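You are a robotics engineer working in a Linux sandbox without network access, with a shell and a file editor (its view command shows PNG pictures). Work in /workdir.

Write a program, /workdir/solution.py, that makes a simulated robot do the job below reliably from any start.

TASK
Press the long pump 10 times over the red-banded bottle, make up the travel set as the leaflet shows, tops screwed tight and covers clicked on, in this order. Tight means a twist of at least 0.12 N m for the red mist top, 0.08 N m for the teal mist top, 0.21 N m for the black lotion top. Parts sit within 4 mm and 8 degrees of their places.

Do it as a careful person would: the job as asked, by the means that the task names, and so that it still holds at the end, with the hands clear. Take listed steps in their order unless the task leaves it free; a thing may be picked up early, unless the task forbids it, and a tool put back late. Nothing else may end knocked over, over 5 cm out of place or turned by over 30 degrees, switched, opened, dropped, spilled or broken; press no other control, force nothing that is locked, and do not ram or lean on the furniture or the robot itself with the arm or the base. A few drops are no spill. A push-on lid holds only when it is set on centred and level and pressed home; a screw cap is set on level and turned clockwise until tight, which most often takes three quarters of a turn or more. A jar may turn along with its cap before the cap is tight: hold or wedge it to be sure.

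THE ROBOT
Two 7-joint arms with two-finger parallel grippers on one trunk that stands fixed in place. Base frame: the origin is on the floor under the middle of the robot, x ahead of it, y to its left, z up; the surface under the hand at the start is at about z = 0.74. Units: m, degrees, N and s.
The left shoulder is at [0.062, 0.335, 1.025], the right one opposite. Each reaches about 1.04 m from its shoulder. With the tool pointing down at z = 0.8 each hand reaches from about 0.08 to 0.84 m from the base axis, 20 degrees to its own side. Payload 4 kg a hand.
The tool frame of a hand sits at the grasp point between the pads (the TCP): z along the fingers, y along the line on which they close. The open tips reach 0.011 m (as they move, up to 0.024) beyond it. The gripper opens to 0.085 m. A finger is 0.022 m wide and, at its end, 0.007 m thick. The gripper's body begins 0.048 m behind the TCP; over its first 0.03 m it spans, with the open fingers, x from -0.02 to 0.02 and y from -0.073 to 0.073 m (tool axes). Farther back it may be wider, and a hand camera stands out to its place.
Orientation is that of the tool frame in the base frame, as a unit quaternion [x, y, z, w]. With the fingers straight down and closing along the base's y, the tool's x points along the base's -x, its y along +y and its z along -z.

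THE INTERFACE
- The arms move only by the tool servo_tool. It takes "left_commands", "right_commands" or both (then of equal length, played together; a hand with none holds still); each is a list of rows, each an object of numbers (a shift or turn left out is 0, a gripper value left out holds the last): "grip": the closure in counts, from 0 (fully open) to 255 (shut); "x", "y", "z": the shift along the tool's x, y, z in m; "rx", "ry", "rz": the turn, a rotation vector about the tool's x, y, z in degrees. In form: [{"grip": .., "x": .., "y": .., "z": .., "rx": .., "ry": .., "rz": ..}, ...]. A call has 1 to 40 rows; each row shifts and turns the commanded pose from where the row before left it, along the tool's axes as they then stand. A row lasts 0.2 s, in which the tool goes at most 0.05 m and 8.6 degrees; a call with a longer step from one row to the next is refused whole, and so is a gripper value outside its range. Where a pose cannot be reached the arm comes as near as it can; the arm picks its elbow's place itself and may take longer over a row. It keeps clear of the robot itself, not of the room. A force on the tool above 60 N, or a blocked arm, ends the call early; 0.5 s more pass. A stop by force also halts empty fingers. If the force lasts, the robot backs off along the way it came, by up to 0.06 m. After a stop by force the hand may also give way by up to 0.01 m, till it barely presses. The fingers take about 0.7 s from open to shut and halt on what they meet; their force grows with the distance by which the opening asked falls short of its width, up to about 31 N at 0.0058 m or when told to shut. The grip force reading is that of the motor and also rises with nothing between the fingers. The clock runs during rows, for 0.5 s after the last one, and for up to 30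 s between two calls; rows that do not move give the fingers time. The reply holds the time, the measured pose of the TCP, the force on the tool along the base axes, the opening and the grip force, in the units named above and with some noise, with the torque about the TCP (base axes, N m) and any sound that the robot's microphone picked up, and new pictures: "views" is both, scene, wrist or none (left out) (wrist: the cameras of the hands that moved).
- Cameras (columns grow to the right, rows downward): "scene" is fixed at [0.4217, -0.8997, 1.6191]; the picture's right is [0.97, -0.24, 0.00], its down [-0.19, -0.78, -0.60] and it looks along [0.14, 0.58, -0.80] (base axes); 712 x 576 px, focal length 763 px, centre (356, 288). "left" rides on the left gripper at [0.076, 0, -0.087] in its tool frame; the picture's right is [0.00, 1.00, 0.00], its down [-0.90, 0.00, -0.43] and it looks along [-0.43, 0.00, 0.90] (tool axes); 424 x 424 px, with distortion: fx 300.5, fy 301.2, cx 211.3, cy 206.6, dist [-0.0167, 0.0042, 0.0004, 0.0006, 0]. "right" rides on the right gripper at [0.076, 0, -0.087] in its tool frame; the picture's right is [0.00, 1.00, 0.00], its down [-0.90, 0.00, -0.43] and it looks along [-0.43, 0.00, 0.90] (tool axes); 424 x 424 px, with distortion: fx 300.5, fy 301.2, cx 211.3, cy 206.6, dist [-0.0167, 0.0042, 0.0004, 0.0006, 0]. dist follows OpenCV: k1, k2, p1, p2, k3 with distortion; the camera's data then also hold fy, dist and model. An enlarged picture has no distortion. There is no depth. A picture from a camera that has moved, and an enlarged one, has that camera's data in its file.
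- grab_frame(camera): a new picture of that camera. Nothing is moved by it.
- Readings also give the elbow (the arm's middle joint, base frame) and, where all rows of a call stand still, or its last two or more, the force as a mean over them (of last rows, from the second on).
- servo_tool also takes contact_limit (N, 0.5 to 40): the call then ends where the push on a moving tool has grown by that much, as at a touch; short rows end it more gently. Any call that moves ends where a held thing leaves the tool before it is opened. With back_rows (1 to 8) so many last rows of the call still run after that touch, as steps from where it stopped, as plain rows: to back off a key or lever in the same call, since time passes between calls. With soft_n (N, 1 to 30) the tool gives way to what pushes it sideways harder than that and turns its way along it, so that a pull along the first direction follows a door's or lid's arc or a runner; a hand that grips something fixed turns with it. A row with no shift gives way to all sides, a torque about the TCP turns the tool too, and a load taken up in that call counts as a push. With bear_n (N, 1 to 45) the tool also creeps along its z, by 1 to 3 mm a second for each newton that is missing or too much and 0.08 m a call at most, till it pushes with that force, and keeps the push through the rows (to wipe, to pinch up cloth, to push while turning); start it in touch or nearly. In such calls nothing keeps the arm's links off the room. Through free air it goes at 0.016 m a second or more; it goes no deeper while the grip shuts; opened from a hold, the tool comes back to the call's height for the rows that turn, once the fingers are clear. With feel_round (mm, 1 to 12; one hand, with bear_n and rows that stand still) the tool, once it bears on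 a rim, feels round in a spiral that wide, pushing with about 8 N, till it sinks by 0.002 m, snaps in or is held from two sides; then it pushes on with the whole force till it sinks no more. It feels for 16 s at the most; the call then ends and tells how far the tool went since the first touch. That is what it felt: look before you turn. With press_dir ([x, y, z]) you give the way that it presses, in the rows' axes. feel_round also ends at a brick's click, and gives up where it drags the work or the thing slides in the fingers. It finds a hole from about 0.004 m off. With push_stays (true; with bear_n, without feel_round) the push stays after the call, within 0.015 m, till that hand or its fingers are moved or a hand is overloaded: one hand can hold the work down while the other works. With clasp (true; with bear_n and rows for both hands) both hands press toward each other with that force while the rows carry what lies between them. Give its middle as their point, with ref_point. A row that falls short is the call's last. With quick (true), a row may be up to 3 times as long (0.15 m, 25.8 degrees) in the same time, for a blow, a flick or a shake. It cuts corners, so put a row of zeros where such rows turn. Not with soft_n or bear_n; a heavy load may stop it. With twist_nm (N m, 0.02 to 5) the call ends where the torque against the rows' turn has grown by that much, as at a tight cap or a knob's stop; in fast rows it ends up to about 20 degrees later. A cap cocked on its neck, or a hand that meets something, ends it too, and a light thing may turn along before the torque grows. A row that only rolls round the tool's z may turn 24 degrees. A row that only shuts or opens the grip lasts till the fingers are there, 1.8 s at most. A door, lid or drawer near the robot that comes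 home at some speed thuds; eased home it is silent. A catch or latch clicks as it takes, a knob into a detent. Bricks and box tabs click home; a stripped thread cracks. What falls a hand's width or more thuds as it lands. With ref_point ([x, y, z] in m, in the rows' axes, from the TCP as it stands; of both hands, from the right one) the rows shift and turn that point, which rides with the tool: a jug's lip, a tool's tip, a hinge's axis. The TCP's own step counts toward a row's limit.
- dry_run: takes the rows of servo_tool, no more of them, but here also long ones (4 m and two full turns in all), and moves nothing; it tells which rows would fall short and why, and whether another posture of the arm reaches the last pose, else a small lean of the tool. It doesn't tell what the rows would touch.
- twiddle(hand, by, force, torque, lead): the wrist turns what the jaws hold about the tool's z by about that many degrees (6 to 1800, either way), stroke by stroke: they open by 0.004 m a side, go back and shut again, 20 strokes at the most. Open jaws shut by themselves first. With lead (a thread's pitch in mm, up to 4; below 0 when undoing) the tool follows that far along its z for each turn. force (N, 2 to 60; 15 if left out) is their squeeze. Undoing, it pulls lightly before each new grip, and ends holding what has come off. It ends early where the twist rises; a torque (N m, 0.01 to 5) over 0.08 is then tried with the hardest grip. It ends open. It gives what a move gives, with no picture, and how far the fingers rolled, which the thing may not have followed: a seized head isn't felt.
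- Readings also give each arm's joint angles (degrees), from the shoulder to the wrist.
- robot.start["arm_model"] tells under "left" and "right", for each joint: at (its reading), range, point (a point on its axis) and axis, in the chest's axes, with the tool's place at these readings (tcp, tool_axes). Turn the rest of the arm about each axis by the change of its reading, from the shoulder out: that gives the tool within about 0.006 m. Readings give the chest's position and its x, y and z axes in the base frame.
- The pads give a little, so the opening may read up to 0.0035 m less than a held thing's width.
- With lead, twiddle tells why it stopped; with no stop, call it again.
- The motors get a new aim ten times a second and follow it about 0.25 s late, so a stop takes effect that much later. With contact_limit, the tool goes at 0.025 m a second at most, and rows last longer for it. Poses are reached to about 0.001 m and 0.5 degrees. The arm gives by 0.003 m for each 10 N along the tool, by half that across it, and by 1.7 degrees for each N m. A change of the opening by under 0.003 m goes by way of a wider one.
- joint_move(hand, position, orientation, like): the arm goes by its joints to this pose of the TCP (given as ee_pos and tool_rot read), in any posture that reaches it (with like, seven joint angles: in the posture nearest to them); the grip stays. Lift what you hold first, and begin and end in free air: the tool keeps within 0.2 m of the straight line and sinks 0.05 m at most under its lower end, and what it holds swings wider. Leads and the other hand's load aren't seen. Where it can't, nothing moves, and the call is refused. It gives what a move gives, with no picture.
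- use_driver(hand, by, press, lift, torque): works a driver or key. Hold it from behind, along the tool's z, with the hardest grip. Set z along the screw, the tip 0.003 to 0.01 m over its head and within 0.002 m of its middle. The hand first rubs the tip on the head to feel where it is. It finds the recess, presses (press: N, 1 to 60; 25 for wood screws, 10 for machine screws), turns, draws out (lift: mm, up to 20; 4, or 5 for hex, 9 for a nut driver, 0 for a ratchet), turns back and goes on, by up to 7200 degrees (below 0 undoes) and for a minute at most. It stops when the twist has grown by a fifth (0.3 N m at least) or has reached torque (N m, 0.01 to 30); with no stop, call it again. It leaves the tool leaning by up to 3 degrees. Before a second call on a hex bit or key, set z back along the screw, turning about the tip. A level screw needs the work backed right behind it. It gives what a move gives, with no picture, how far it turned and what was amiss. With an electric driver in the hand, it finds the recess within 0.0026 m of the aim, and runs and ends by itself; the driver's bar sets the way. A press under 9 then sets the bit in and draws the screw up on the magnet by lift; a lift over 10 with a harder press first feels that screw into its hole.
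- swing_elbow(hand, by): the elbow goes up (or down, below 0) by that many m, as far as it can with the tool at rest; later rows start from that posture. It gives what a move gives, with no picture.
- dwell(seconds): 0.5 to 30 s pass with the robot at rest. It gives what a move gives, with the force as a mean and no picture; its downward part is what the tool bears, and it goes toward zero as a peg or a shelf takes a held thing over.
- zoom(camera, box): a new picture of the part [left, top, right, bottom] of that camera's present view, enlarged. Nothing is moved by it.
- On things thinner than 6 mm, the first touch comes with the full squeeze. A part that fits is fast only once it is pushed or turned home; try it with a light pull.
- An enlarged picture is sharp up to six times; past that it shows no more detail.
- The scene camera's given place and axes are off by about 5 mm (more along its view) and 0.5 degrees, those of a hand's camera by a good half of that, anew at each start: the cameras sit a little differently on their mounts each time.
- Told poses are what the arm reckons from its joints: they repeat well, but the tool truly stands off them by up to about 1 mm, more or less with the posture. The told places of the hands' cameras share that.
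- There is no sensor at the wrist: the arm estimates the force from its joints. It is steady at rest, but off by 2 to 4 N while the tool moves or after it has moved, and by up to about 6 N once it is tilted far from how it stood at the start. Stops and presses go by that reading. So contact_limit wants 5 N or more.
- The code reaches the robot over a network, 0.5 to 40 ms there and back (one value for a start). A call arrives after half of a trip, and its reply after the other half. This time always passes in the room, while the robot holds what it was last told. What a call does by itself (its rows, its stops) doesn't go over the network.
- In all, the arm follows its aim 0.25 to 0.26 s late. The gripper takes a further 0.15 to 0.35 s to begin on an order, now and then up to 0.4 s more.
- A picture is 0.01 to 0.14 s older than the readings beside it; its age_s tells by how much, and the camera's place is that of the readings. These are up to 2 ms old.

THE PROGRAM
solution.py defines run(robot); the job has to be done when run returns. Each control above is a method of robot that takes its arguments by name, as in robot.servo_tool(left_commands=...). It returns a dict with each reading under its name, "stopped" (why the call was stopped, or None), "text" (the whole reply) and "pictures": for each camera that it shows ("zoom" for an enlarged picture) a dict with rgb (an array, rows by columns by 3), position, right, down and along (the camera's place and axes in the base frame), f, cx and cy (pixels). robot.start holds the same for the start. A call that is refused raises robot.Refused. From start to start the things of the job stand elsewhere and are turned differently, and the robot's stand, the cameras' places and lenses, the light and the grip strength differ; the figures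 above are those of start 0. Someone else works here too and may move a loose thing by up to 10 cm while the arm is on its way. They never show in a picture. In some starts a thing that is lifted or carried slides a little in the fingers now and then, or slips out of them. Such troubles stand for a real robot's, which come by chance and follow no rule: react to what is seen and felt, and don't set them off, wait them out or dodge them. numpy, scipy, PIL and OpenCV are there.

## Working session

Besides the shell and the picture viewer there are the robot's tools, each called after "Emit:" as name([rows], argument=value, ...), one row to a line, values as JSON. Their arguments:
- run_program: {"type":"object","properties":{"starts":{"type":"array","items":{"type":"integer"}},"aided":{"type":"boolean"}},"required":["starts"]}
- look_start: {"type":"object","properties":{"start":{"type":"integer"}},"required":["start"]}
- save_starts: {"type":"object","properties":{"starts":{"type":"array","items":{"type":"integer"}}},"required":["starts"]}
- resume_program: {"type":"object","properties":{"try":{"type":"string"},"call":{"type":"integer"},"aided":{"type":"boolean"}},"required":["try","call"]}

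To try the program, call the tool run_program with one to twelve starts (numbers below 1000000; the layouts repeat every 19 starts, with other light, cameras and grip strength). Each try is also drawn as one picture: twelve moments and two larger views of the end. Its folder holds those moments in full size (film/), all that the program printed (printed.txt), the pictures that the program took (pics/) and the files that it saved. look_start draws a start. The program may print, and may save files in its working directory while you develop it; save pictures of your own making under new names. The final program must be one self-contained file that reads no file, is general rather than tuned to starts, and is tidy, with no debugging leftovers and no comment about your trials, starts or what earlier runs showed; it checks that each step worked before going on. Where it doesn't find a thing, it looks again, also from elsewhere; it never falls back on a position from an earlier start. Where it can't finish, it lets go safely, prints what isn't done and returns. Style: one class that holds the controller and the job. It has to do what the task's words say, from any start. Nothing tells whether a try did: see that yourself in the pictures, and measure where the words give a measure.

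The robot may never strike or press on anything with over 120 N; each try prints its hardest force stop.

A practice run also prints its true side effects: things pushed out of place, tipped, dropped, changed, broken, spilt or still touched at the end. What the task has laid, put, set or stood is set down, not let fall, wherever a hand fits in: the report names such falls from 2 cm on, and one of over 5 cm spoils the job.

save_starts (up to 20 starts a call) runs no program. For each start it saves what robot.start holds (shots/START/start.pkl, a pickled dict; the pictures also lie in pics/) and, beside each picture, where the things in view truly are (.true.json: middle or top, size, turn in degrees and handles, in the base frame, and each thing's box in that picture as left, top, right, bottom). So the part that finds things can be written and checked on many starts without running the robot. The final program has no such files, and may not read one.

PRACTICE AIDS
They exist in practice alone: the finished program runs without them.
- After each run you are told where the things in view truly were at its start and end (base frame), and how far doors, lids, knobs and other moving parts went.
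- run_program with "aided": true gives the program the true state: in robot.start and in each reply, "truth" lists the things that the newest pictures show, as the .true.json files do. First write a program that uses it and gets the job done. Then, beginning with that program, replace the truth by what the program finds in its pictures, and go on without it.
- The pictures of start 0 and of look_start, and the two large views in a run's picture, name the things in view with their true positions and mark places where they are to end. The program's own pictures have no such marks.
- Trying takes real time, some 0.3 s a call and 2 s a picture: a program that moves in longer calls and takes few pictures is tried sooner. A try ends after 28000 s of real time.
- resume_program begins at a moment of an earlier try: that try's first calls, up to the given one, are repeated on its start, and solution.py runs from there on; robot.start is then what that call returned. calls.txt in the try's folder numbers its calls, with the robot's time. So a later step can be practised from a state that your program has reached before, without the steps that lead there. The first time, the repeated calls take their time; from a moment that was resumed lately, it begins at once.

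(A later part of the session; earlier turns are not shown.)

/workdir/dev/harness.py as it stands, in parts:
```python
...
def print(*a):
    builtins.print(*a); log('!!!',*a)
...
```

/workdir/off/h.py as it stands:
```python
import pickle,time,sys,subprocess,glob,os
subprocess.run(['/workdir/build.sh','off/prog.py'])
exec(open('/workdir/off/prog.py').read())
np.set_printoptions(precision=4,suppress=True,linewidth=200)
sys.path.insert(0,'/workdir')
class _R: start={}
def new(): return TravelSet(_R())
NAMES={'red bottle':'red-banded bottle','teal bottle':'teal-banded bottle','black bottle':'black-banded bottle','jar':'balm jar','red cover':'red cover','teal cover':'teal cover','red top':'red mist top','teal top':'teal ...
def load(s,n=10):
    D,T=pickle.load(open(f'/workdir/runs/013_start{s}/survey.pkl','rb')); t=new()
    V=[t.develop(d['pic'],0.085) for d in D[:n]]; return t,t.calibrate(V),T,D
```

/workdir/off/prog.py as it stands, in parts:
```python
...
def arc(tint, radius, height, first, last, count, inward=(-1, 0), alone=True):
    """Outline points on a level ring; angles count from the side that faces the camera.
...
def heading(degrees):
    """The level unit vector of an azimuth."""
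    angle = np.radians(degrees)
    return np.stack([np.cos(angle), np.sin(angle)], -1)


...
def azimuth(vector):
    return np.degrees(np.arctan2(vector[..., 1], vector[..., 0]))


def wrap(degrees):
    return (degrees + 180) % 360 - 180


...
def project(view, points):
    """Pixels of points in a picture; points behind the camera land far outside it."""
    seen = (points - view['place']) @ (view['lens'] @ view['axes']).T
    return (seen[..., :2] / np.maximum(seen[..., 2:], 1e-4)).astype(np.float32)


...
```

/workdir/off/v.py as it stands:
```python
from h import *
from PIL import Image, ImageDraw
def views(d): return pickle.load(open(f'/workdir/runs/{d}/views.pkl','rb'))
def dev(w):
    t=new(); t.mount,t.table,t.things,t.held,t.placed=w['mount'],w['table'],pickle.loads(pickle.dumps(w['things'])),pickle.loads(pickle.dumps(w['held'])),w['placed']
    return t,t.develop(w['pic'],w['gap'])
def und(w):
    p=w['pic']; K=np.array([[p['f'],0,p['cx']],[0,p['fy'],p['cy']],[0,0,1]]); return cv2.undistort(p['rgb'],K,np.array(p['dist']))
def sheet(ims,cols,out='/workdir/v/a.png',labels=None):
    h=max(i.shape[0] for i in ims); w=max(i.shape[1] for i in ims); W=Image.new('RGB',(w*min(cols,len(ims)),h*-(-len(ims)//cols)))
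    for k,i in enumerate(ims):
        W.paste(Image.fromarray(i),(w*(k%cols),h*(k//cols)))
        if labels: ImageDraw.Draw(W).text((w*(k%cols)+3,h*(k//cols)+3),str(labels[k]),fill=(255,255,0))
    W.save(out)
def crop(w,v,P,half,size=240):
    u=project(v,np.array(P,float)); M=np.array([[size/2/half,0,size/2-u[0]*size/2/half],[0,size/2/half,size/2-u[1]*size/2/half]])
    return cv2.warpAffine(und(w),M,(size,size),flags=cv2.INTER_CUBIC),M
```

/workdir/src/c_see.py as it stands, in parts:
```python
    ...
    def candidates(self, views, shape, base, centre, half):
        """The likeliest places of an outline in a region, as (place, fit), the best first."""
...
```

```bash
cd /workdir && cp sol_026.py solution.py; f(){ sed -e 's/F \[[^]]*\] Tz [-0-9.]*//' | cut -c1-150; }; grep -A12 '== drop red cover' runs/030_start12/log.txt | tail -3 | f; grep -B6 -A3 -m1 'no clear way' runs/030_start12/log.txt | f; echo; for s in 1 14; do awk '/== drop black top/{f=1} f' runs/030_start$s/log.txt | grep -m8 'views=\|spot' | f; done; echo; grep -h 'lying' runs/030_start6/log.txt | sed -n '1,3p;18,24p' | f; grep -c joint_move runs/030_*/log.txt
```

```text
  #36 78.1 r15  [ 0.565  -0.4653  0.8005] y169.8 p-59.9  g 0.0189 j [-50, 68, -40, 140, -2, -75, 43]  
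      ~ IN HAND red cover [ 0.4 -0.5  0.2] [0.582, -0.468, 0.791] yaw -81.0 tilt 60
  #37 79.6 r5  [ 0.5543 -0.4152  0.81  ] y170.2 p-60.0  g 0.0368 j [-42, 70, -43, 144, -9, -86, 42]  
  #37 79.6 r5  [ 0.5543 -0.4152  0.81  ] y170.2 p-60.0  g 0.0368 j [-42, 70, -43, 144, -9, -86, 42]  
      ~ IN HAND red cover [-68.5  77.5 -15.7] [0.511, -0.486, 0.749] yaw -66.0 tilt 90
  #38 81.7 r8  [ 0.554  -0.4161  0.8104] y170.2 p-60.0  g 0.0368 j [-42, 69, -43, 144, -9, -86, 42]  
  #39 83.2 r1  [ 0.5541 -0.4161  0.8104] y170.2 p-60.0  g 0.0 j [-42, 69, -43, 144, -9, -86, 42]  
the red cover slipped out of the fingers
== recover red cover
!!! recover red cover: the right hand has no clear way
!!! recover red cover: the right hand has no clear way
!!! recover red cover: the right hand has no clear way
!!! recover red cover: the right hand has no clear way

  #352 539.0 r1 views=wrist [ 0.6204 -0.2045  0.9129] y174.6 p-30.0  g 0.0355 j [52, 35, 50, 106, -43, 25, 15]  
    spot True fit 0.38 black top err [-9.7 -2.5] tilt 0 z [0.747, 0.838]/0.8200 yaw 174.0/174 (age 0)
  #355 541.0 r1 views=wrist [ 0.6116 -0.2066  0.9128] y174.1 p-30.0  g 0.0355 j [53, 34, 51, 108, -42, 24, 15]  
    spot True fit 0.38 black top err [-0.3 -0.2] tilt 0 z [0.747, 0.838]/0.8200 yaw 174.0/174 (age 0)
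  #358 543.0 r1 views=wrist [ 0.62   -0.2047  0.9134] y174.1 p-29.9  g 0.0355 j [53, 36, 52, 106, -42, 26, 14]  
    spot False fit 0.33 black top err [-0.3 -0.2] tilt 0 z [0.747, 0.838]/0.8200 yaw 174.0/174 (age 0)
  #361 547.8 r1 views=wrist [ 0.6246 -0.2639  0.9469] y51.9 p19.9  g 0.0851 j [36, 48, 72, 88, -66, 80, -84]  
  #364 550.8 r1 views=wrist [ 0.674  -0.2475  0.9558] y101.7 p10.1  g 0.0851 j [23, 56, 61, 51, -55, 97, -59]  
  #351 532.2 r1 views=wrist [ 0.6177 -0.2218  0.915 ] y180.0 p-30.0  g 0.036 j [43, 31, 41, 108, -40, 22, 23]  
    spot True fit 0.35 black top err [-12.   -1.1] tilt 0 z [0.747, 0.838]/0.8208 yaw 180.0/-180 (age 0)
  #354 534.1 r1 views=wrist [ 0.6071 -0.2242  0.9146] y180.0 p-30.1  g 0.036 j [44, 30, 41, 110, -40, 20, 23]  
    spot True fit 0.41 black top err [-1.6  1.3] tilt 0 z [0.747, 0.838]/0.8208 yaw 180.0/-180 (age 0)
  #357 536.0 r1 views=wrist [ 0.6176 -0.2218  0.9135] y180.2 p-29.9  g 0.036 j [44, 31, 43, 108, -41, 22, 23]  
    spot True fit 0.45 black top err [-11.8  -1.1] tilt 0 z [0.747, 0.838]/0.8208 yaw 180.0/-180 (age 0)
  #360 538.0 r1 views=wrist [ 0.608  -0.2245  0.9145] y180.2 p-30.1  g 0.036 j [44, 30, 42, 110, -42, 21, 24]  
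    spot True fit 0.41 black top err [-1.8  1.1] tilt 0 z [0.747, 0.838]/0.8208 yaw 180.0/-180 (age 0)

    lying 3 fit 0.38 [ 0.3918 -0.4935  0.7504 97.6586  0.    ] err [-1.  -0.7  1.4] slope 0 age 0
    lying 14 fit 0.45 [  0.39    -0.4799   0.7504 188.0782   0.    ] err [-14.9  -2.9   1.4] slope 0 age 0
    lying 3 fit 0.42 [  0.3885  -0.4661   0.7504 276.1198   0.    ] err [-1.  -1.   1.4] slope 0 age 0
    lying 3 fit 0.23 [  0.5583  -0.0073   0.7504 339.893    0.    ] err [190.5 488.9  -3.6] slope -89 age 257
    lying 14 fit 0.42 [  0.6195   0.0016   0.7504 340.5215   0.    ] err [251.7 498.   -3.6] slope -89 age 290
    lying 3 fit 0.23 [  0.6236  -0.0034   0.7504 281.293    0.    ] err [245.4 483.9  -3.6] slope -89 age 299
    lying 3 fit 0.30 [  0.5136  -0.2761   0.7644 183.0557  16.1893] err [-200.5  -70.8  -35.8] slope 90 age 332
    lying 14 fit 0.30 [  0.4834  -0.2632   0.7529 170.2336  -7.1627] err [-230.2  -63.6  -36.9] slope 90 age 365
    lying 3 fit 0.26 [  0.5122  -0.277    0.7575 184.1059  12.3434] err [-201.4  -71.1  -41.1] slope 90 age 374
    lying 14 fit 0.36 [  0.5175  -0.2649   0.7563 170.7237   8.9348] err [-196.1  -65.   -40.8] slope 90 age 407
runs/030_start1/log.txt:2
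runs/030_start12/log.txt:1
runs/030_start14/log.txt:3
runs/030_start16/log.txt:1
runs/030_start6/log.txt:3
runs/030_start9/log.txt:1
```

```bash
cd /workdir && export PYTHONPATH=$PYTHONPATH:off OMP_NUM_THREADS=1 && cat > off/q.py <<'E'
from v import *
ims=[];L=[]
def draw(w,v,P,t,place,base):
    im,M=crop(w,v,P,45,360); sh=t.shapes['black top']
    for pl,col in ((place,(255,0,0)),(np.array(P[:2]),(0,255,0))):
        az=azimuth(v['place'][:2]-pl); pts=np.c_[pl+sh[:,:1]*heading(az+sh[:,2]),base+sh[:,1]]
        for u in project(v,pts): cv2.circle(im,tuple(int(round(x)) for x in M@np.r_[u,1]),2,col,-1)
    return im
for d,ns in (('030_start1',(352,355)),('030_start14',(351,354)),('029_start10',None),('029_start6',None)):
  k=0
  for w in views(d):
    if (w['n'] in ns if ns else w['title']=='drop black top' and k<1):
        k+=1; t,v=dev(w); T=w['truth']['black lotion top']; base=t.table+0.08
        c=t.candidates([v],t.shapes['black top'],base,np.array(T['centre'][:2]),0.012)
        print(d,w['pose'].round(2),[(((p-T['centre'][:2])*1000).round(),round(f,2)) for p,f in c[:3]])
        bad=[p for p,f in c if np.linalg.norm(p-T['centre'][:2])>0.004][0]
        ims.append(draw(w,v,np.r_[T['centre'][:2],base+0.015],t,bad,base))
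sheet(ims,3)
E
python3 off/q.py
```

```text
030_start1 [  0.62  -0.2    0.91 174.61 -30.04] [(array([-10.,  -3.]), 0.38), (array([-0., -1.]), 0.21), (array([-1., 11.]), -0.0)]
030_start1 [  0.61  -0.21   0.91 174.14 -30.03] [(array([-0., -0.]), 0.39), (array([-10.,  -1.]), 0.32), (array([ 3., 16.]), 0.0)]
030_start14 [  0.62  -0.22   0.92 180.03 -30.02] [(array([-12.,  -1.]), 0.35), (array([-1.,  1.]), 0.2), (array([8., 2.]), 0.1)]
030_start14 [  0.61  -0.22   0.91 180.03 -30.13] [(array([-2.,  1.]), 0.41), (array([-12.,  -0.]), 0.27), (array([-4., 10.]), -0.01)]
029_start10 [  0.65  -0.09   0.91 186.04 -29.96] [(array([-9., -5.]), 0.47), (array([ 0., 16.]), 0.04), (array([ 5., 17.]), 0.04)]
029_start6 [  0.69  -0.2    0.91 168.89 -29.94] [(array([-12.,  -1.]), 0.36), (array([-1., -0.]), 0.21), (array([ 7., -2.]), 0.13)]
```

View /workdir/v/a.png

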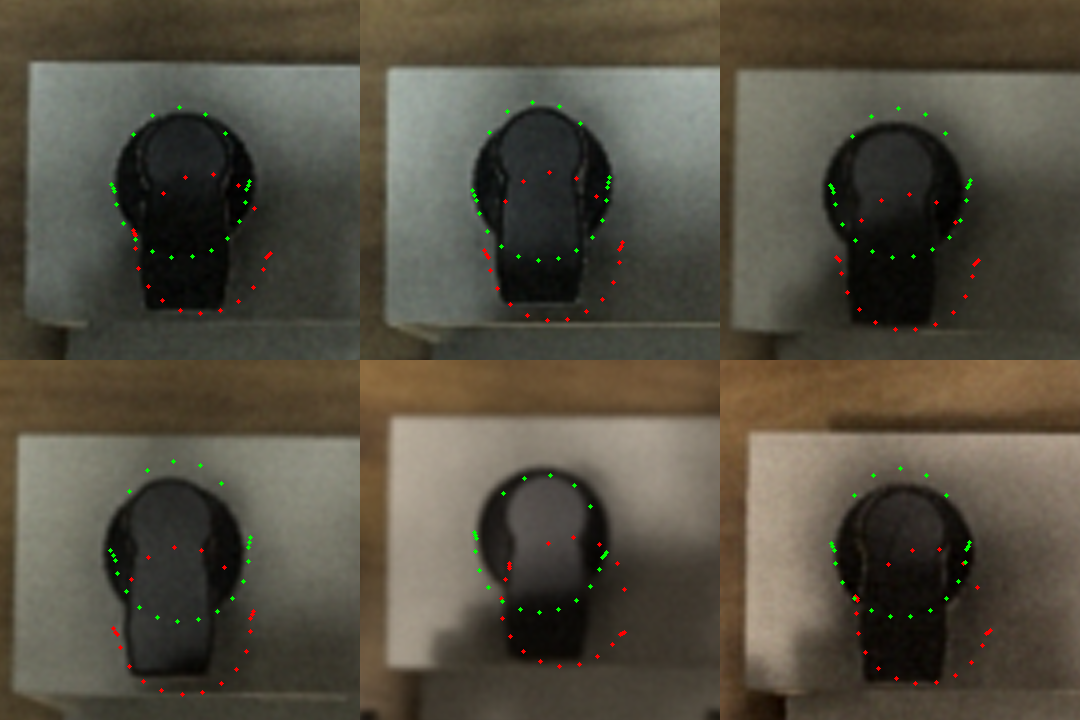

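```bash
cd /workdir && export PYTHONPATH=$PYTHONPATH:off OMP_NUM_THREADS=1 && cat > off/q.py <<'E'
from v import *
import glob
def sides(a,b,n,h): return arc('black',0.0113,h,a,b,n)+arc('black',0.0113,h,-a,-b,n)
D={'cur':None,'B':sides(45,90,4,0.001)+sides(90,135,4,0.014),'C':sides(50,90,4,0.001)+sides(90,130,4,0.014)+arc('black',0.0113,0.014,160,200,3),'D':sides(40,90,5,0.001)+sides(90,150,5,0.014)}
res={k:[] for k in D}
for d in sorted(glob.glob('runs/02[579]_*')+glob.glob('runs/030_*')):
  try: V=views(d[5:])
  except Exception: continue
  k=0
  for w in V:
    T=w['truth'].get('black lotion top')
    if not T or T['tilt']>2 or abs(T['centre'][2]-0.793)>0.002 or w['held'] or w['gap']>0.04 or 'black top' not in w['title']: continue
    t,v=dev(w); base=t.table+0.08; P=np.array(T['centre'][:2])
    if np.linalg.norm(w['pose'][:2]-P)>0.06 or w['pose'][2]>0.93 or k>2: continue
    k+=1; out=[]
    for n,rows in D.items():
        sh=t.shapes['black top'] if rows is None else np.array(rows,float)
        c=t.candidates([v],sh,base,P,0.012)
        good=max([(f,np.linalg.norm(p-P)*1000) for p,f in c if np.linalg.norm(p-P)<0.004],default=(0,9)); bad=max([f for p,f in c if np.linalg.norm(p-P)>=0.004],default=0)
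        out.append('%s %.2f (%.1f) %.2f'%(n,*good,bad))
    print(d[5:],'rel %4.0f p %3.0f |'%(wrap(w['pose'][3]-T['yaw']),w['pose'][4]),' | '.join(out))
E
python3 off/q.py
```

```text
027_start38 rel    1 p -10 | cur 0.23 (2.2) -0.00 | B 0.52 (1.7) 0.13 | C 0.52 (1.6) 0.09 | D 0.51 (1.6) 0.09
027_start47 rel    0 p  -0 | cur 0.45 (0.7) 0.00 | B 0.74 (0.8) 0.00 | C 0.62 (0.9) 0.00 | D 0.72 (0.8) 0.00
027_start50 rel    1 p   0 | cur 0.53 (1.3) 0.06 | B 0.84 (0.6) 0.02 | C 0.67 (0.8) 0.08 | D 0.83 (0.5) -0.00
027_start51 rel    0 p   0 | cur 0.34 (0.9) 0.00 | B 0.73 (2.1) 0.11 | C 0.63 (1.8) 0.00 | D 0.71 (2.5) 0.11
027_start52 rel    0 p   0 | cur 0.55 (1.4) 0.00 | B 0.90 (0.7) 0.00 | C 0.71 (0.8) 0.05 | D 0.86 (0.4) 0.00
027_start54 rel    0 p  -0 | cur 0.49 (1.1) 0.11 | B 0.77 (1.5) 0.00 | C 0.63 (1.1) 0.00 | D 0.77 (1.9) 0.00
027_start55 rel    0 p -10 | cur 0.08 (1.6) 0.20 | B 0.31 (1.4) 0.16 | C 0.35 (1.1) 0.00 | D 0.31 (1.2) 0.00
027_start56 rel    1 p   0 | cur 0.57 (1.4) -0.00 | B 0.93 (1.1) 0.08 | C 0.71 (1.3) 0.05 | D 0.81 (0.9) 0.05
029_start1 rel    0 p -30 | cur 0.16 (1.6) 0.32 | B 0.30 (0.7) 0.31 | C 0.00 (9.0) 0.33 | D 0.29 (0.7) 0.46
029_start1 rel -106 p -20 | cur 0.37 (1.0) 0.11 | B 0.27 (1.0) 0.05 | C 0.31 (0.8) 0.03 | D 0.27 (0.9) 0.03
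029_start10 rel    0 p -30 | cur 0.00 (9.0) 0.47 | B 0.44 (2.5) 0.28 | C 0.47 (2.0) 0.00 | D 0.44 (2.3) 0.25
029_start10 rel    0 p -30 | cur 0.26 (1.6) 0.05 | B 0.66 (2.4) 0.01 | C 0.62 (2.0) -0.00 | D 0.59 (2.2) 0.02
029_start10 rel   -0 p -30 | cur 0.24 (2.2) 0.49 | B 0.44 (2.5) 0.28 | C 0.50 (2.1) 0.30 | D 0.45 (2.4) 0.25
029_start14 rel   -0 p -10 | cur 0.10 (3.1) 0.06 | B 0.51 (2.7) 0.09 | C 0.43 (2.6) 0.00 | D 0.36 (2.8) 0.07
029_start14 rel -179 p -10 | cur 0.23 (1.3) 0.18 | B 0.39 (1.0) 0.28 | C 0.29 (1.2) 0.27 | D 0.36 (1.1) 0.25
029_start14 rel  161 p -10 | cur 0.16 (1.2) 0.20 | B 0.37 (1.2) 0.23 | C 0.30 (1.1) 0.30 | D 0.35 (1.2) 0.19
029_start16 rel    1 p -30 | cur 0.22 (0.4) 0.37 | B 0.41 (1.5) 0.25 | C 0.46 (1.0) 0.25 | D 0.37 (1.2) 0.19
029_start16 rel    0 p -30 | cur 0.39 (0.6) 0.38 | B 0.58 (1.4) 0.38 | C 0.61 (1.2) 0.35 | D 0.51 (1.1) 0.40
029_start16 rel    1 p -30 | cur 0.22 (0.4) 0.38 | B 0.34 (1.4) 0.21 | C 0.35 (0.9) 0.25 | D 0.35 (1.1) 0.27
029_start3 rel    0 p -30 | cur 0.20 (1.4) 0.19 | B 0.21 (2.1) 0.19 | C 0.27 (1.9) 0.12 | D 0.21 (1.9) 0.20
029_start3 rel -164 p -10 | cur 0.34 (2.9) 0.14 | B 0.43 (2.1) 0.10 | C 0.43 (1.4) -0.01 | D 0.44 (1.8) 0.08
029_start3 rel -134 p -10 | cur 0.47 (1.7) 0.07 | B 0.36 (0.7) 0.18 | C 0.31 (0.5) 0.16 | D 0.33 (0.6) 0.19
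029_start6 rel    1 p -30 | cur 0.21 (1.1) 0.36 | B 0.36 (0.6) 0.37 | C 0.41 (1.0) 0.29 | D 0.35 (0.7) 0.29
029_start6 rel    1 p -30 | cur 0.42 (2.0) 0.33 | B 0.57 (1.1) 0.45 | C 0.74 (1.4) 0.33 | D 0.62 (1.2) 0.45
029_start6 rel    1 p -30 | cur 0.19 (1.4) 0.39 | B 0.34 (0.8) 0.19 | C 0.38 (1.0) 0.27 | D 0.35 (0.8) 0.44
030_start1 rel    1 p -30 | cur 0.21 (0.9) 0.38 | B 0.33 (0.9) 0.31 | C 0.39 (0.8) 0.32 | D 0.32 (0.9) 0.31
030_start1 rel    0 p -30 | cur 0.39 (0.3) 0.32 | B 0.67 (1.0) 0.36 | C 0.63 (0.6) 0.31 | D 0.53 (0.7) 0.36
030_start1 rel    0 p -30 | cur 0.21 (0.6) 0.33 | B 0.33 (1.3) 0.27 | C 0.41 (0.7) 0.22 | D 0.34 (1.2) 0.26
030_start14 rel    0 p -30 | cur 0.20 (1.7) 0.35 | B 0.35 (1.4) 0.33 | C 0.40 (1.7) 0.30 | D 0.33 (1.4) 0.34
030_start14 rel    0 p -30 | cur 0.41 (2.0) 0.27 | B 0.64 (1.4) 0.23 | C 0.73 (1.7) 0.24 | D 0.62 (1.5) 0.26
030_start14 rel    0 p -30 | cur 0.22 (1.3) 0.45 | B 0.36 (1.2) 0.42 | C 0.42 (1.6) 0.38 | D 0.37 (1.1) 0.29
030_start9 rel    1 p -30 | cur 0.29 (1.7) 0.10 | B 0.46 (2.1) 0.02 | C 0.57 (1.8) 0.00 | D 0.46 (2.0) 0.14
```

```bash
cd /workdir && export PYTHONPATH=$PYTHONPATH:off OMP_NUM_THREADS=1 && cat > off/q.py <<'E'
from v import *
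for d in ('030_start6','030_start14','030_start1'):
    V=views(d); print(d,len(V),[(w['n'],len(w['truth'])) for w in V[::8]])
V=views('030_start6')
ims=[und(w) for w in V[-60::15]]
V=views('030_start1'); 
for w in V:
    if w['title']=='recover red cover' and len(ims)<8 and 'red cover' in w['truth']:
        v=dev(w)[1]; P=np.array(w['truth']['red cover']['centre']); ims.append(crop(w,v,P,0.03*300/np.linalg.norm(P-v['place']),424)[0])
print(w['truth'].get('red cover'))
sheet(ims,4)
E
python3 off/q.py; grep -m3 -B2 -A3 joint_move runs/030_start6/log.txt | sed -e 's/F \[[^]]*\] Tz [-0-9.]*//' | cut -c1-150 | tail -13
```

```text
030_start6 228 [(4, 12), (20, 15), (55, 12), (79, 15), (105, 16), (142, 0), (166, 0), (190, 0), (214, 0), (238, 0), (262, 0), (286, 0), (310, 0), (334, 0), (358, 0), (382, 0), (406, 0), (430, 0), (463, 0), (487, 0), (511, 0), (535, 0), (559, 0), (583, 0), (607, 0), (631, 0), (655, 0), (679, 0), (703, 0)]
030_start14 233 [(4, 13), (20, 14), (54, 13), (78, 14), (102, 16), (126, 16), (150, 16), (174, 16), (198, 16), (222, 16), (246, 16), (270, 16), (294, 16), (318, 16), (342, 16), (366, 16), (399, 16), (436, 0), (460, 0), (484, 0), (508, 0), (532, 0), (556, 0), (580, 0), (604, 0), (628, 0), (652, 0), (676, 0), (711, 0), (764, 0)]
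030_start1 239 [(4, 13), (20, 15), (55, 13), (79, 15), (103, 14), (127, 16), (151, 15), (175, 16), (199, 15), (223, 16), (247, 15), (271, 16), (295, 15), (319, 16), (343, 15), (367, 16), (412, 16), (451, 16), (485, 16), (509, 16), (533, 16), (557, 16), (581, 16), (605, 13), (629, 15), (653, 16), (677, 16), (701, 16), (729, 16), (771, 16)]
{'name': 'red cover', 'centre': [0.383, -0.41, 0.754], 'size': [0.019, 0.018, 0.028], 'yaw': 78.0, 'tilt': 180, 'foot_top_z': [0.74, 0.768]}
  #44 100.5 r1 views=wrist [ 0.3395 -0.463   0.9479] y23.8 p20.1  g 0.0853 j [-156, -34, -78, 127, -54, 77, -53]  
  #45 101.8 r4  [ 0.3399 -0.4625  1.0706] y23.7 p20.0  g 0.0853 j [-144, -31, -60, 111, -45, 95, -67]  
  #46 109.2 joint_move0  [ 0.4301 -0.5003  1.1405] y0.2 p0.1  g 0.0853 j [7, 15, 44, 76, -10, 94, -144]  
  #48 111.8 r10  [ 0.3917 -0.4715  0.9565] y73.6 p10.0  g 0.0853 j [-7, 16, 31, 109, -20, 62, -60]  
  #49 112.5 r1 views=wrist [ 0.3917 -0.4717  0.957 ] y73.3 p9.9  g 0.0853 j [-7, 15, 31, 109, -20, 62, -60]  
  #51 115.1 r10  [ 0.3839 -0.4212  0.9601] y143.6 p-9.8  g 0.0853 j [5, 4, 18, 121, 4, 46, -26]  
--
    spot True fit 0.00 red cover err [-2.5 12.9] tilt 90 z [0.737, 0.761]/0.7504 yaw 7.0/-84 (age 0)
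  #95 180.8 r1  [ 0.3105 -0.461   1.0699] y166.3 p-25.0  g 0.0853 j [10, -26, 27, 124, 12, 55, -1]  
  #96 188.7 joint_move0  [ 0.4303 -0.5     1.1401] y0.2 p0.1  g 0.0853 j [8, 15, 45, 76, -10, 94, -144]  
  #98 196.8 r37  [ 0.3884 -0.4797  0.7936] y275.9 p-0.2  g 0.0853 j [-28, 32, -4, 121, 4, 27, 116]  
  #99 197.5 r1 views=wrist [ 0.3888 -0.4798  0.7941] y275.8 p-0.1  g 0.0853 j [-28, 32, -4, 122, 4, 27, 116]  
  #101 198.9 r3  [ 0.3889 -0.4678  0.7972] y276.0 p19.9  g 0.0853 j [14, 33, 27, 131, 20, 15, 86]  
```

View /workdir/v/a.png

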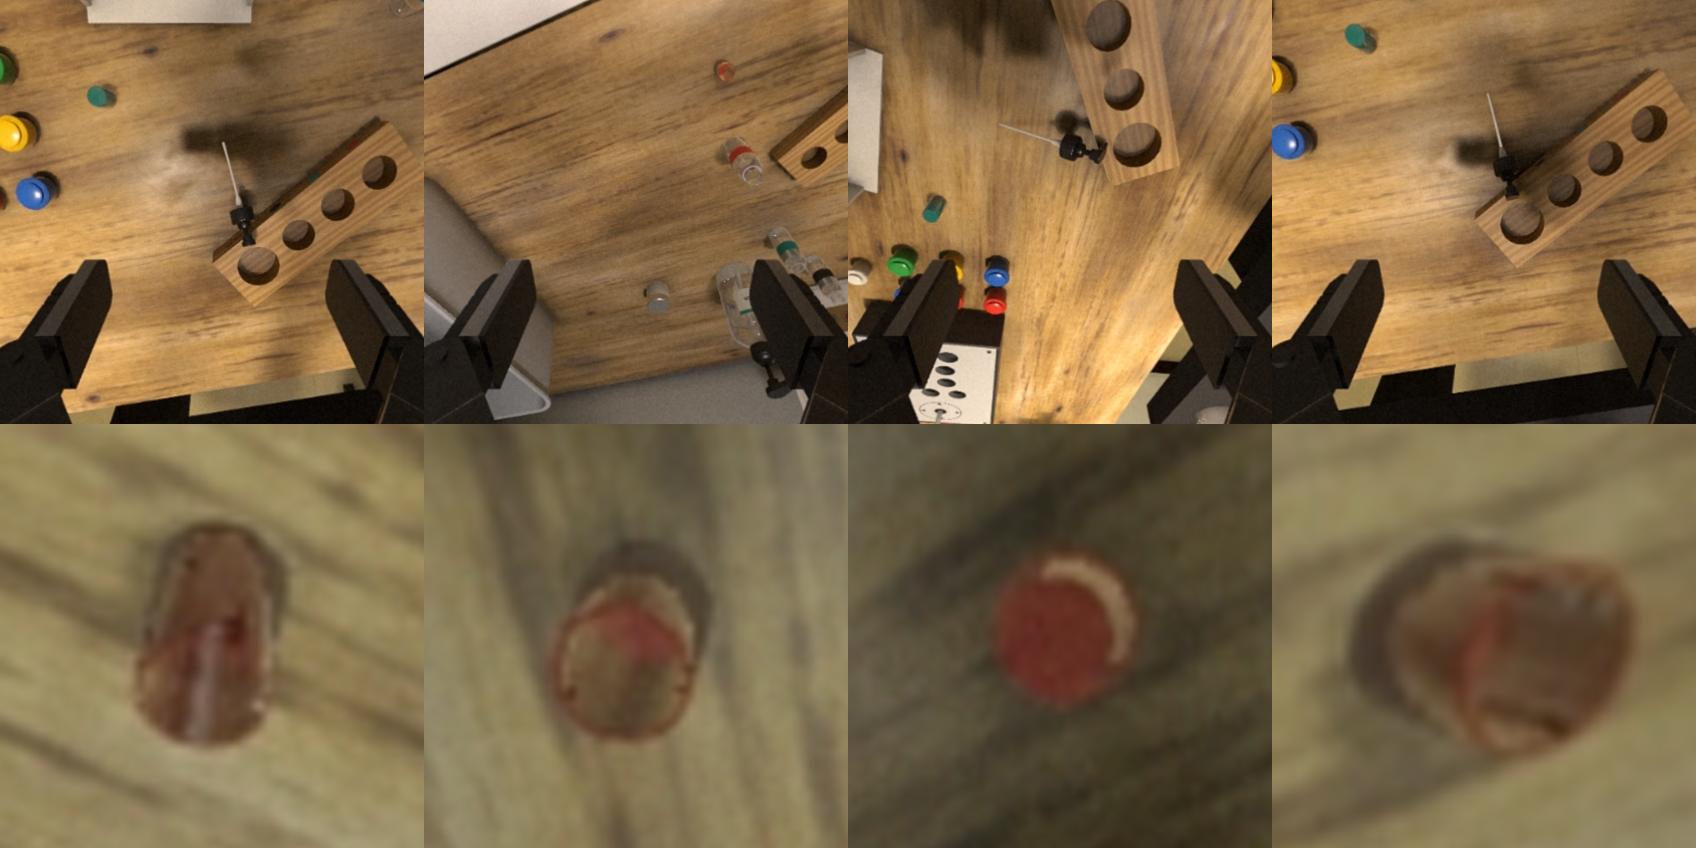

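```bash
cd /workdir && ls && wc -l src/*.py && cat src/a_head.py
```

```text
__pycache__
build.sh
camu.py
dev
ed.py
last.sh
lg.sh
mk.sh
mont.py
off
pics
rs.sh
runs
shots
sol_026.py
solution.py
src
src_021
src_027
st.py
start0
tt.py
v
  278 src/a_head.py
  251 src/b_move.py
  405 src/c_see.py
  618 src/d_job.py
 1552 total
"""Fill the red-banded bottle and make up the travel set.

The right hand does the work and its camera does all the looking.  The left hand holds each
bottle while its top is screwed on.  A pose is (x, y, z, yaw, pitch): at yaw 0 and pitch 0 the
fingers point down with the camera on the robot's side; pitch leans them away from the camera.
"""
import contextlib
import itertools
from functools import partial

import cv2
import numpy as np
from scipy import ndimage
from scipy.optimize import least_squares
from scipy.spatial.distance import cdist
from scipy.spatial.transform import Rotation

TABLE = 0.74
SHOULDER = {'left': np.array([0.062, 0.335, 1.025]), 'right': np.array([0.062, -0.335, 1.025])}
CAMERA, CAMERA_AXIS = np.array([0.076, 0, -0.087]), np.array([-0.429, 0, 0.903])    # in the tool's frame
SURVEY = [(0.36, -0.60, 1.06, -20, 10), (0.56, -0.52, 1.04, 0, 25), (0.54, -0.40, 1.03, 10, 30),
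          (0.48, -0.26, 1.06, 70, 20), (0.56, -0.36, 1.05, 70, 25), (0.50, -0.44, 1.05, 90, 25),
          (0.54, -0.50, 1.08, 175, 15), (0.56, -0.36, 1.08, 190, 15), (0.44, -0.06, 1.05, 270, 0),
          (0.56, -0.48, 1.07, 270, 20), (0.68, -0.42, 1.04, 285, 25)]
LEFT_PARK = (0.40, 0.40, 1.15)
# Where each hand starts its work, and the arm's joint angles there.
READY = {'left': np.array([0.43, 0.02, 0.99, 90, -80]), 'right': np.array([0.43, -0.50, 1.14, 0, 0])}
POSTURE = {'left': [20, 48, 22, 124, 84, -95, -11], 'right': [7, 16, 45, 76, -11, 92, -143]}
YAWS = np.arange(-40.0, 390, 10)
PITCHES = (0, 10, -10, 20, -20, 30, -30, 40, -40, 50)
STROKE = (290, 200, 110)                # the right hand's yaws on a top, from the left hand's heading
MAP_ORIGIN, MAP_SIZE, MAP_STEP = np.array([0.10, -1.00]), np.array([1.00, 1.30]), 0.005
WORK_MIDDLE, WORK_HALF = np.array([0.58, -0.42]), np.array([0.34, 0.46])

COLOURS = ('red', 'teal', 'black')
THINGS = ['pump', 'red bottle', 'teal bottle', 'black bottle', 'jar', 'red cover', 'teal cover',
          'red top', 'teal top', 'black top', 'caddy']
HOLES = {'red': -0.075, 'teal': -0.027, 'black': 0.021, 'jar': 0.073}   # along the caddy
CADDY_TOP = 0.030
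BOTTLE_TALL = 0.091
RACK_TOP = 0.080
PUMP_TALL, PUMP_STROKE, SPOUT_REACH, PUMP_PRESSES = 0.208, 0.020, 0.062, 10
TUBE_LONG = 0.073
THREAD_PITCH, THREAD_TURN = 0.003, 540
TRIAL_PULL, TRIAL_TURN = 0.016, 30      # how far a top is pulled up and turned to feel whether it is tight
LEFT_GAP = 0.038                        # the left hand's opening between the bottles
TOP_SET = 0.0847                        # a top's collar over its bottle's foot, before it is screwed down
# The height of each kind of thing's foot over the table, once it is in the set.
SEATS = {'bottle': 0.006, 'jar': 0.006, 'top': 0.0858, 'cover': 0.0991}

# How each kind of thing is gripped: its width, the room beside each finger, how far the finger
# tips reach past its axis, and the height over its foot that the fingers stay above.
GRIPS = {'bottle': (0.031, 0.008, 0.016, 0.047), 'top': (0.023, 0.006, 0.006, 0.002),
         'cover': (0.0185, 0.009, 0.009, 0.010), 'jar': (0.042, 0.008, 0.008, 0.028),
         'caddy': (0.068, 0.008, 0.012, 0.007)}
WAIST = {'top': 0.0075, 'cover': 0.02}  # how far from its foot a thing is gripped when it lies on its side
LIFTS = {'bottle': 0.015, 'top': TUBE_LONG + 0.012, 'cover': 0.02, 'jar': 0.02, 'caddy': 0.015}
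# The least likeness at which a kind of thing counts as seen.
SURE = {'bottle': 0.18, 'top': 0.35, 'cover': 0.5, 'jar': 0.35, 'pump': 0.22, 'caddy': 0.45,
        'mark': 0.18, 'spout': 0.2, 'lotion spout': 0.5, 'racked spout': 0.25, 'lying': 0.4}
# Upright parts of each kind: (middle along it, half length, half width, rounding, low, high).
PARTS = {'bottle': [(0, 0, 0, 0.0157, 0, 0.076), (0, 0, 0, 0.0105, 0.076, BOTTLE_TALL)],
         'top': [(0, 0, 0, 0.0115, 0, 0.015), (0, 0, 0, 0.008, 0.015, 0.039), (0, 0, 0, 0.002, -TUBE_LONG, 0)],
         'spout': [(0.012, 0.009, 0, 0.006, 0.027, 0.036)],
         'cover': [(0, 0, 0, 0.0095, 0, 0.028)], 'jar': [(0, 0, 0, 0.021, 0, 0.043)],
         'caddy': [(0, 0.1075, 0.034, 0, 0, CADDY_TOP)], 'rack': [(0, 0.035, 0.075, 0, 0, RACK_TOP - 0.002)],
         'pump': [(0, 0, 0, 0.037, 0, 0.140), (0, 0, 0, 0.017, 0.140, 0.170), (0, 0, 0, 0.013, 0.170, PUMP_TALL),
                  (0.032, 0.030, 0, 0.008, 0.190, PUMP_TALL)],
         'leaflet': [(0.1 + 0.5 * low, 0.1, 0.22, 0, low, low + 0.02) for low in np.arange(0, 0.27, 0.02)]}

# Colours are (red over green, green over blue, brightness) as logarithms, less those of the table.
# A tint gives the weights by which it stands out at an edge, then its lower and upper bounds.
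TINTS = {'red': [(3, 0, 0), (0.35, -9, -9), (9, 0.4, 9)],
         'teal': [(-3, 0, 0), (-9, -0.65, -9), (-0.42, 0.05, 9)],
         'black': [(0, 0, -1.7), (-0.3, -9, -9), (0.2, 9, -0.6)],
         'grey': [(-4, -4, 0), (-0.4, -0.65, -9), (-0.06, -0.15, 9)],
         'light': [(0, 0, 4), (-9, -9, -9), (9, 9, 9)],
         'shade': [(0, 0, -2.5), (-9, -9, -9), (9, 9, 9)]}


def arc(tint, radius, height, first, last, count, inward=(-1, 0), alone=True):
    """Outline points on a level ring; angles count from the side that faces the camera.

    inward is the step in (radius, height) onto the tinted side; alone says that the tint
    does not go on beyond the edge.
    """
    return [[radius, height, angle, *inward, alone, *np.ravel(TINTS[tint])]
            for angle in np.linspace(first, last, count)]


def flanks(tint, radius, low, high, count):
    """Outline points on the two sides of an upright cylinder."""
    return [row for height in np.linspace(low, high, count)
            for row in arc(tint, radius, height, -90, 90, 2)]


def outlines():
    """The outline of each thing, with heights counted from the face that it stands on."""
    shapes = {
        'jar': arc('grey', 0.0205, 0.043, 95, 265, 14) + arc('grey', 0.021, 0.0405, -65, 65, 8, alone=False)
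        + arc('grey', 0.021, 0.0, -50, 50, 4, (0, 1)),
        'pump': arc('black', 0.0162, 0.144, -80, 80, 10) + flanks('black', 0.0162, 0.146, 0.157, 3)
        + arc('black', 0.013, PUMP_TALL, 110, 250, 8),
        'hole': arc('shade', 0.0164, CADDY_TOP, -170, 170, 20, alone=False),
        'big hole': arc('shade', 0.0219, CADDY_TOP, 60, 300, 16, alone=False)
        + arc('light', 0.0219, SEATS['jar'], 130, 230, 8, alone=False),
        'neck': arc('light', 0.0105, 0.0787, -90, 90, 14, alone=False)
        + arc('light', 0.0093, 0.0797, -90, 90, 14, (1, 0), alone=False),
    }
    for tint in COLOURS:
        shapes[tint + ' bottle'] = (arc(tint, 0.0156, 0.0360, -60, 60, 10, (0, 1))
                                    + arc(tint, 0.0156, 0.0538, -60, 60, 10, (0, -1))
                                    + flanks(tint, 0.0156, 0.042, 0.048, 2) + shapes['neck'][::3])
        shapes[tint + ' top'] = arc(tint, 0.0111, 0.001, -80, 80, 10) + flanks(tint, 0.0111, 0.003, 0.012, 3)
        shapes[f'lying {tint} top'] = (flanks(tint, 0.0113, 0.003, 0.012, 4) + arc(tint, 0.0113, 0, -60, 60, 4, (0, 1))
                                       + arc(tint, 0.0113, 0.015, -80, 80, 2, (0, -1), alone=False)
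                                       + flanks(tint, 0.0061, 0.031, 0.036, 3)
                                       + flanks('grey', 0.0017, -0.068, -0.02, 6))
    shapes['black top'] += arc('black', 0.0075, 0.035, 120, 240, 5)
    for tint in COLOURS[:2]:
        shapes[tint + ' top'] += arc(tint, 0.0059, 0.0388, 90, 270, 8)
        shapes[tint + ' cover'] = arc(tint, 0.0087, 0.028, -171, 171, 20)
        shapes[f'lying {tint} cover'] = (flanks(tint, 0.009, 0.003, 0.025, 5) + arc(tint, 0.009, 0, -80, 80, 4, (0, 1))
                                         + arc(tint, 0.009, 0.028, -80, 80, 4, (0, -1)))
    return {name: np.array(rows, float) for name, rows in shapes.items()}


def heading(degrees):
    """The level unit vector of an azimuth."""
    angle = np.radians(degrees)
    return np.stack([np.cos(angle), np.sin(angle)], -1)


def pointing(degrees, slope):
    """The unit vector of an azimuth that rises by a slope."""
    level, rise = np.moveaxis(heading(slope), -1, 0)
    return np.concatenate([heading(degrees) * level[..., None], rise[..., None]], -1)


def azimuth(vector):
    return np.degrees(np.arctan2(vector[..., 1], vector[..., 0]))


def wrap(degrees):
    return (degrees + 180) % 360 - 180


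def grid(centre, half, step):
    """A grid of places about a centre, as rows x columns x 2."""
    half = np.broadcast_to(half, 2)
    axes = [c + step * np.arange(-round(h / step), round(h / step) + 1) for c, h in zip(centre, half)]
    return np.dstack(np.meshgrid(*axes, indexing='ij'))


def project(view, points):
    """Pixels of points in a picture; points behind the camera land far outside it."""
    seen = (points - view['place']) @ (view['lens'] @ view['axes']).T
    return (seen[..., :2] / np.maximum(seen[..., 2:], 1e-4)).astype(np.float32)


def cast(view, pixels, height):
    """Where the rays through pixels meet a level plane."""
    rays = np.c_[pixels, np.ones(len(pixels))] @ np.linalg.inv(view['lens']).T @ view['axes']
    return view['place'] + rays * (height - view['place'][2]) / rays[:, 2:]


def sample(image, pixels):
    """The image's values at an array of pixels."""
    flat = np.clip(pixels.reshape(-1, 2), -1, 1000)
    padded = np.resize(flat, (-(-len(flat) // 1024), 1024, 2))
    values = cv2.remap(image, padded, None, cv2.INTER_LINEAR, borderMode=cv2.BORDER_REPLICATE)
    return values.reshape(-1, *image.shape[2:])[:len(flat)].reshape(pixels.shape[:-1] + image.shape[2:])


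def warmth(view, places, height, weights=(2, 2, 1)):
    """How wood-coloured and light a picture is at places on a level plane."""
    points = np.concatenate([places, np.full_like(places[..., :1], height)], -1)
    return sample(view['image'], project(view, points)) @ weights


def in_sight(view, pixels):
    """Which pixels lie in the picture and clear of the fingers."""
    aside, row = np.abs(pixels[..., 0] - view['lens'][0, 2]), pixels[..., 1]
    between = aside < 2100 * view['gap'] / 2 + 5
    return (aside < 205) & (row > 4) & (row < np.where(between, 390, 230 + 200 * view['gap']))


def kind_of(name):
    return name.split()[-1]


def attitude(poses):
    """The tool's rotation at one pose or many."""
    angles = np.asarray(poses, float)[..., 3:5] * [1, -1]
    return Rotation.from_euler('ZY', angles, degrees=True) * Rotation.from_quat([0, 1, 0, 0])


def shifted(poses, level=(0, 0), up=0.0, back=0.0):
    """Poses moved by a level step, upward, and back along the fingers."""
    poses = np.array(poses, float)
    poses[..., :3] += attitude(poses).apply([0, 0, -back]) + [0, 0, up]
    poses[..., :2] += level
    return poses


def densify(path, step, turn):
    """The poses along a path of straight legs, at most a step and a turn apart."""
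    legs = [np.array(path[:1], float)]
    for start, end in zip(path, path[1:]):
        change = np.subtract(end, start)
        count = max(np.linalg.norm(change[:3]) / step, np.hypot(*change[3:]) / turn, 1)
        legs.append(np.linspace(start, end, int(np.ceil(count)) + 1)[1:])
    return np.vstack(legs)


def best_first(poses, costs):
    """The poses that will do, in the order of their costs."""
    order = np.argsort(costs)
    return np.asarray(poses)[order[np.isfinite(costs[order])]]


def finger_tip(gap):
    """How far the finger tips reach beyond the TCP at an opening."""
    return np.sqrt(0.0575 ** 2 - (gap / 2 - 0.0057) ** 2) - 0.033


def hand_balls(gap):
    """The hand at an opening, as balls (x, y, z, radius) in the tool's frame."""
    half, tip = gap / 2, finger_tip(gap)
    swing = 0.68 - 9.4 * gap
    knuckle = np.array([0.0306 + 0.0317 * np.cos(swing), -0.083 + 0.0317 * np.sin(swing)])
    joint = np.array([half + 0.0255, tip - 0.0505])
    finger = [(0.0075, half + 0.0035, tip - 0.0035, 0.0035), (0.0075, half + 0.0035, tip - 0.013, 0.0035),
              (0.006, half + 0.006, tip - 0.026, 0.006), (0.006, half + 0.015, tip - 0.039, 0.007),
              (0.006, *joint, 0.007), (0.005, *(joint + knuckle) / 2, 0.008), (0.005, *knuckle, 0.008),
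              (0.013, half / 2 + 0.011, tip / 2 - 0.06, 0.007)]
    balls = [(a * x, b * y, z, radius) for x, y, z, radius in finger for a in (-1, 1) for b in (-1, 1)]
    balls += [(0, y, -0.068, 0.02) for y in (-0.02, 0, 0.02)]
    balls += [(0, 0, -0.105, 0.04), (0, 0, -0.14, 0.044), (0, 0, -0.19, 0.048), (0, 0, -0.25, 0.048),
              (0, 0, -0.31, 0.06), (0.076, 0, -0.098, 0.026), (0.055, 0, -0.125, 0.026),
              (0.068, -0.025, -0.165, 0.03), (0.068, 0.025, -0.165, 0.03), (-0.05, 0, -0.105, 0.022)]
    return np.array(balls)


def open_gap(name):
    width, spare = GRIPS[kind_of(name)][:2]
    return width + 2 * spare


def gripping(name, place, base, yaw, pitch):
    """The poses in which the fingers grip a thing that stands at a place."""
    width, _, past, floor = GRIPS[kind_of(name)]
    lean = np.radians(pitch)
    height = base + floor + 0.011 * np.abs(np.sin(lean)) + past * np.cos(lean)
    poses = np.stack(np.broadcast_arrays(place[..., 0], place[..., 1], height, yaw, pitch), -1)
    return shifted(poses, back=finger_tip(width) - past)


def righting(thing, yaw):
    """The change of pitch by which a hand at a yaw stands a thing upright."""
    return (90 - thing.get('slope', 90)) * np.cos(np.radians(thing['yaw'] - yaw))


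def parts_of(name):
    return PARTS[kind_of(name)] + (PARTS['spout'] if name == 'black top' else [])


def skin_of(name, yaw):
    """Points on a thing's surface, from the middle of its foot."""
    points = []
    for middle, long, wide, rounding, low, high in parts_of(name):
        for along, side in itertools.product(np.unique(np.linspace(-long, long, 9)), {-wide, wide}):
            ring = ((middle + along) * heading(yaw) + side * heading(yaw + 90)
                    + np.unique(rounding * heading(np.arange(0, 360, 60)), axis=0))
            points += [(*place, height) for place in ring for height in np.linspace(low, high, 3)]
    return np.array(points)
```

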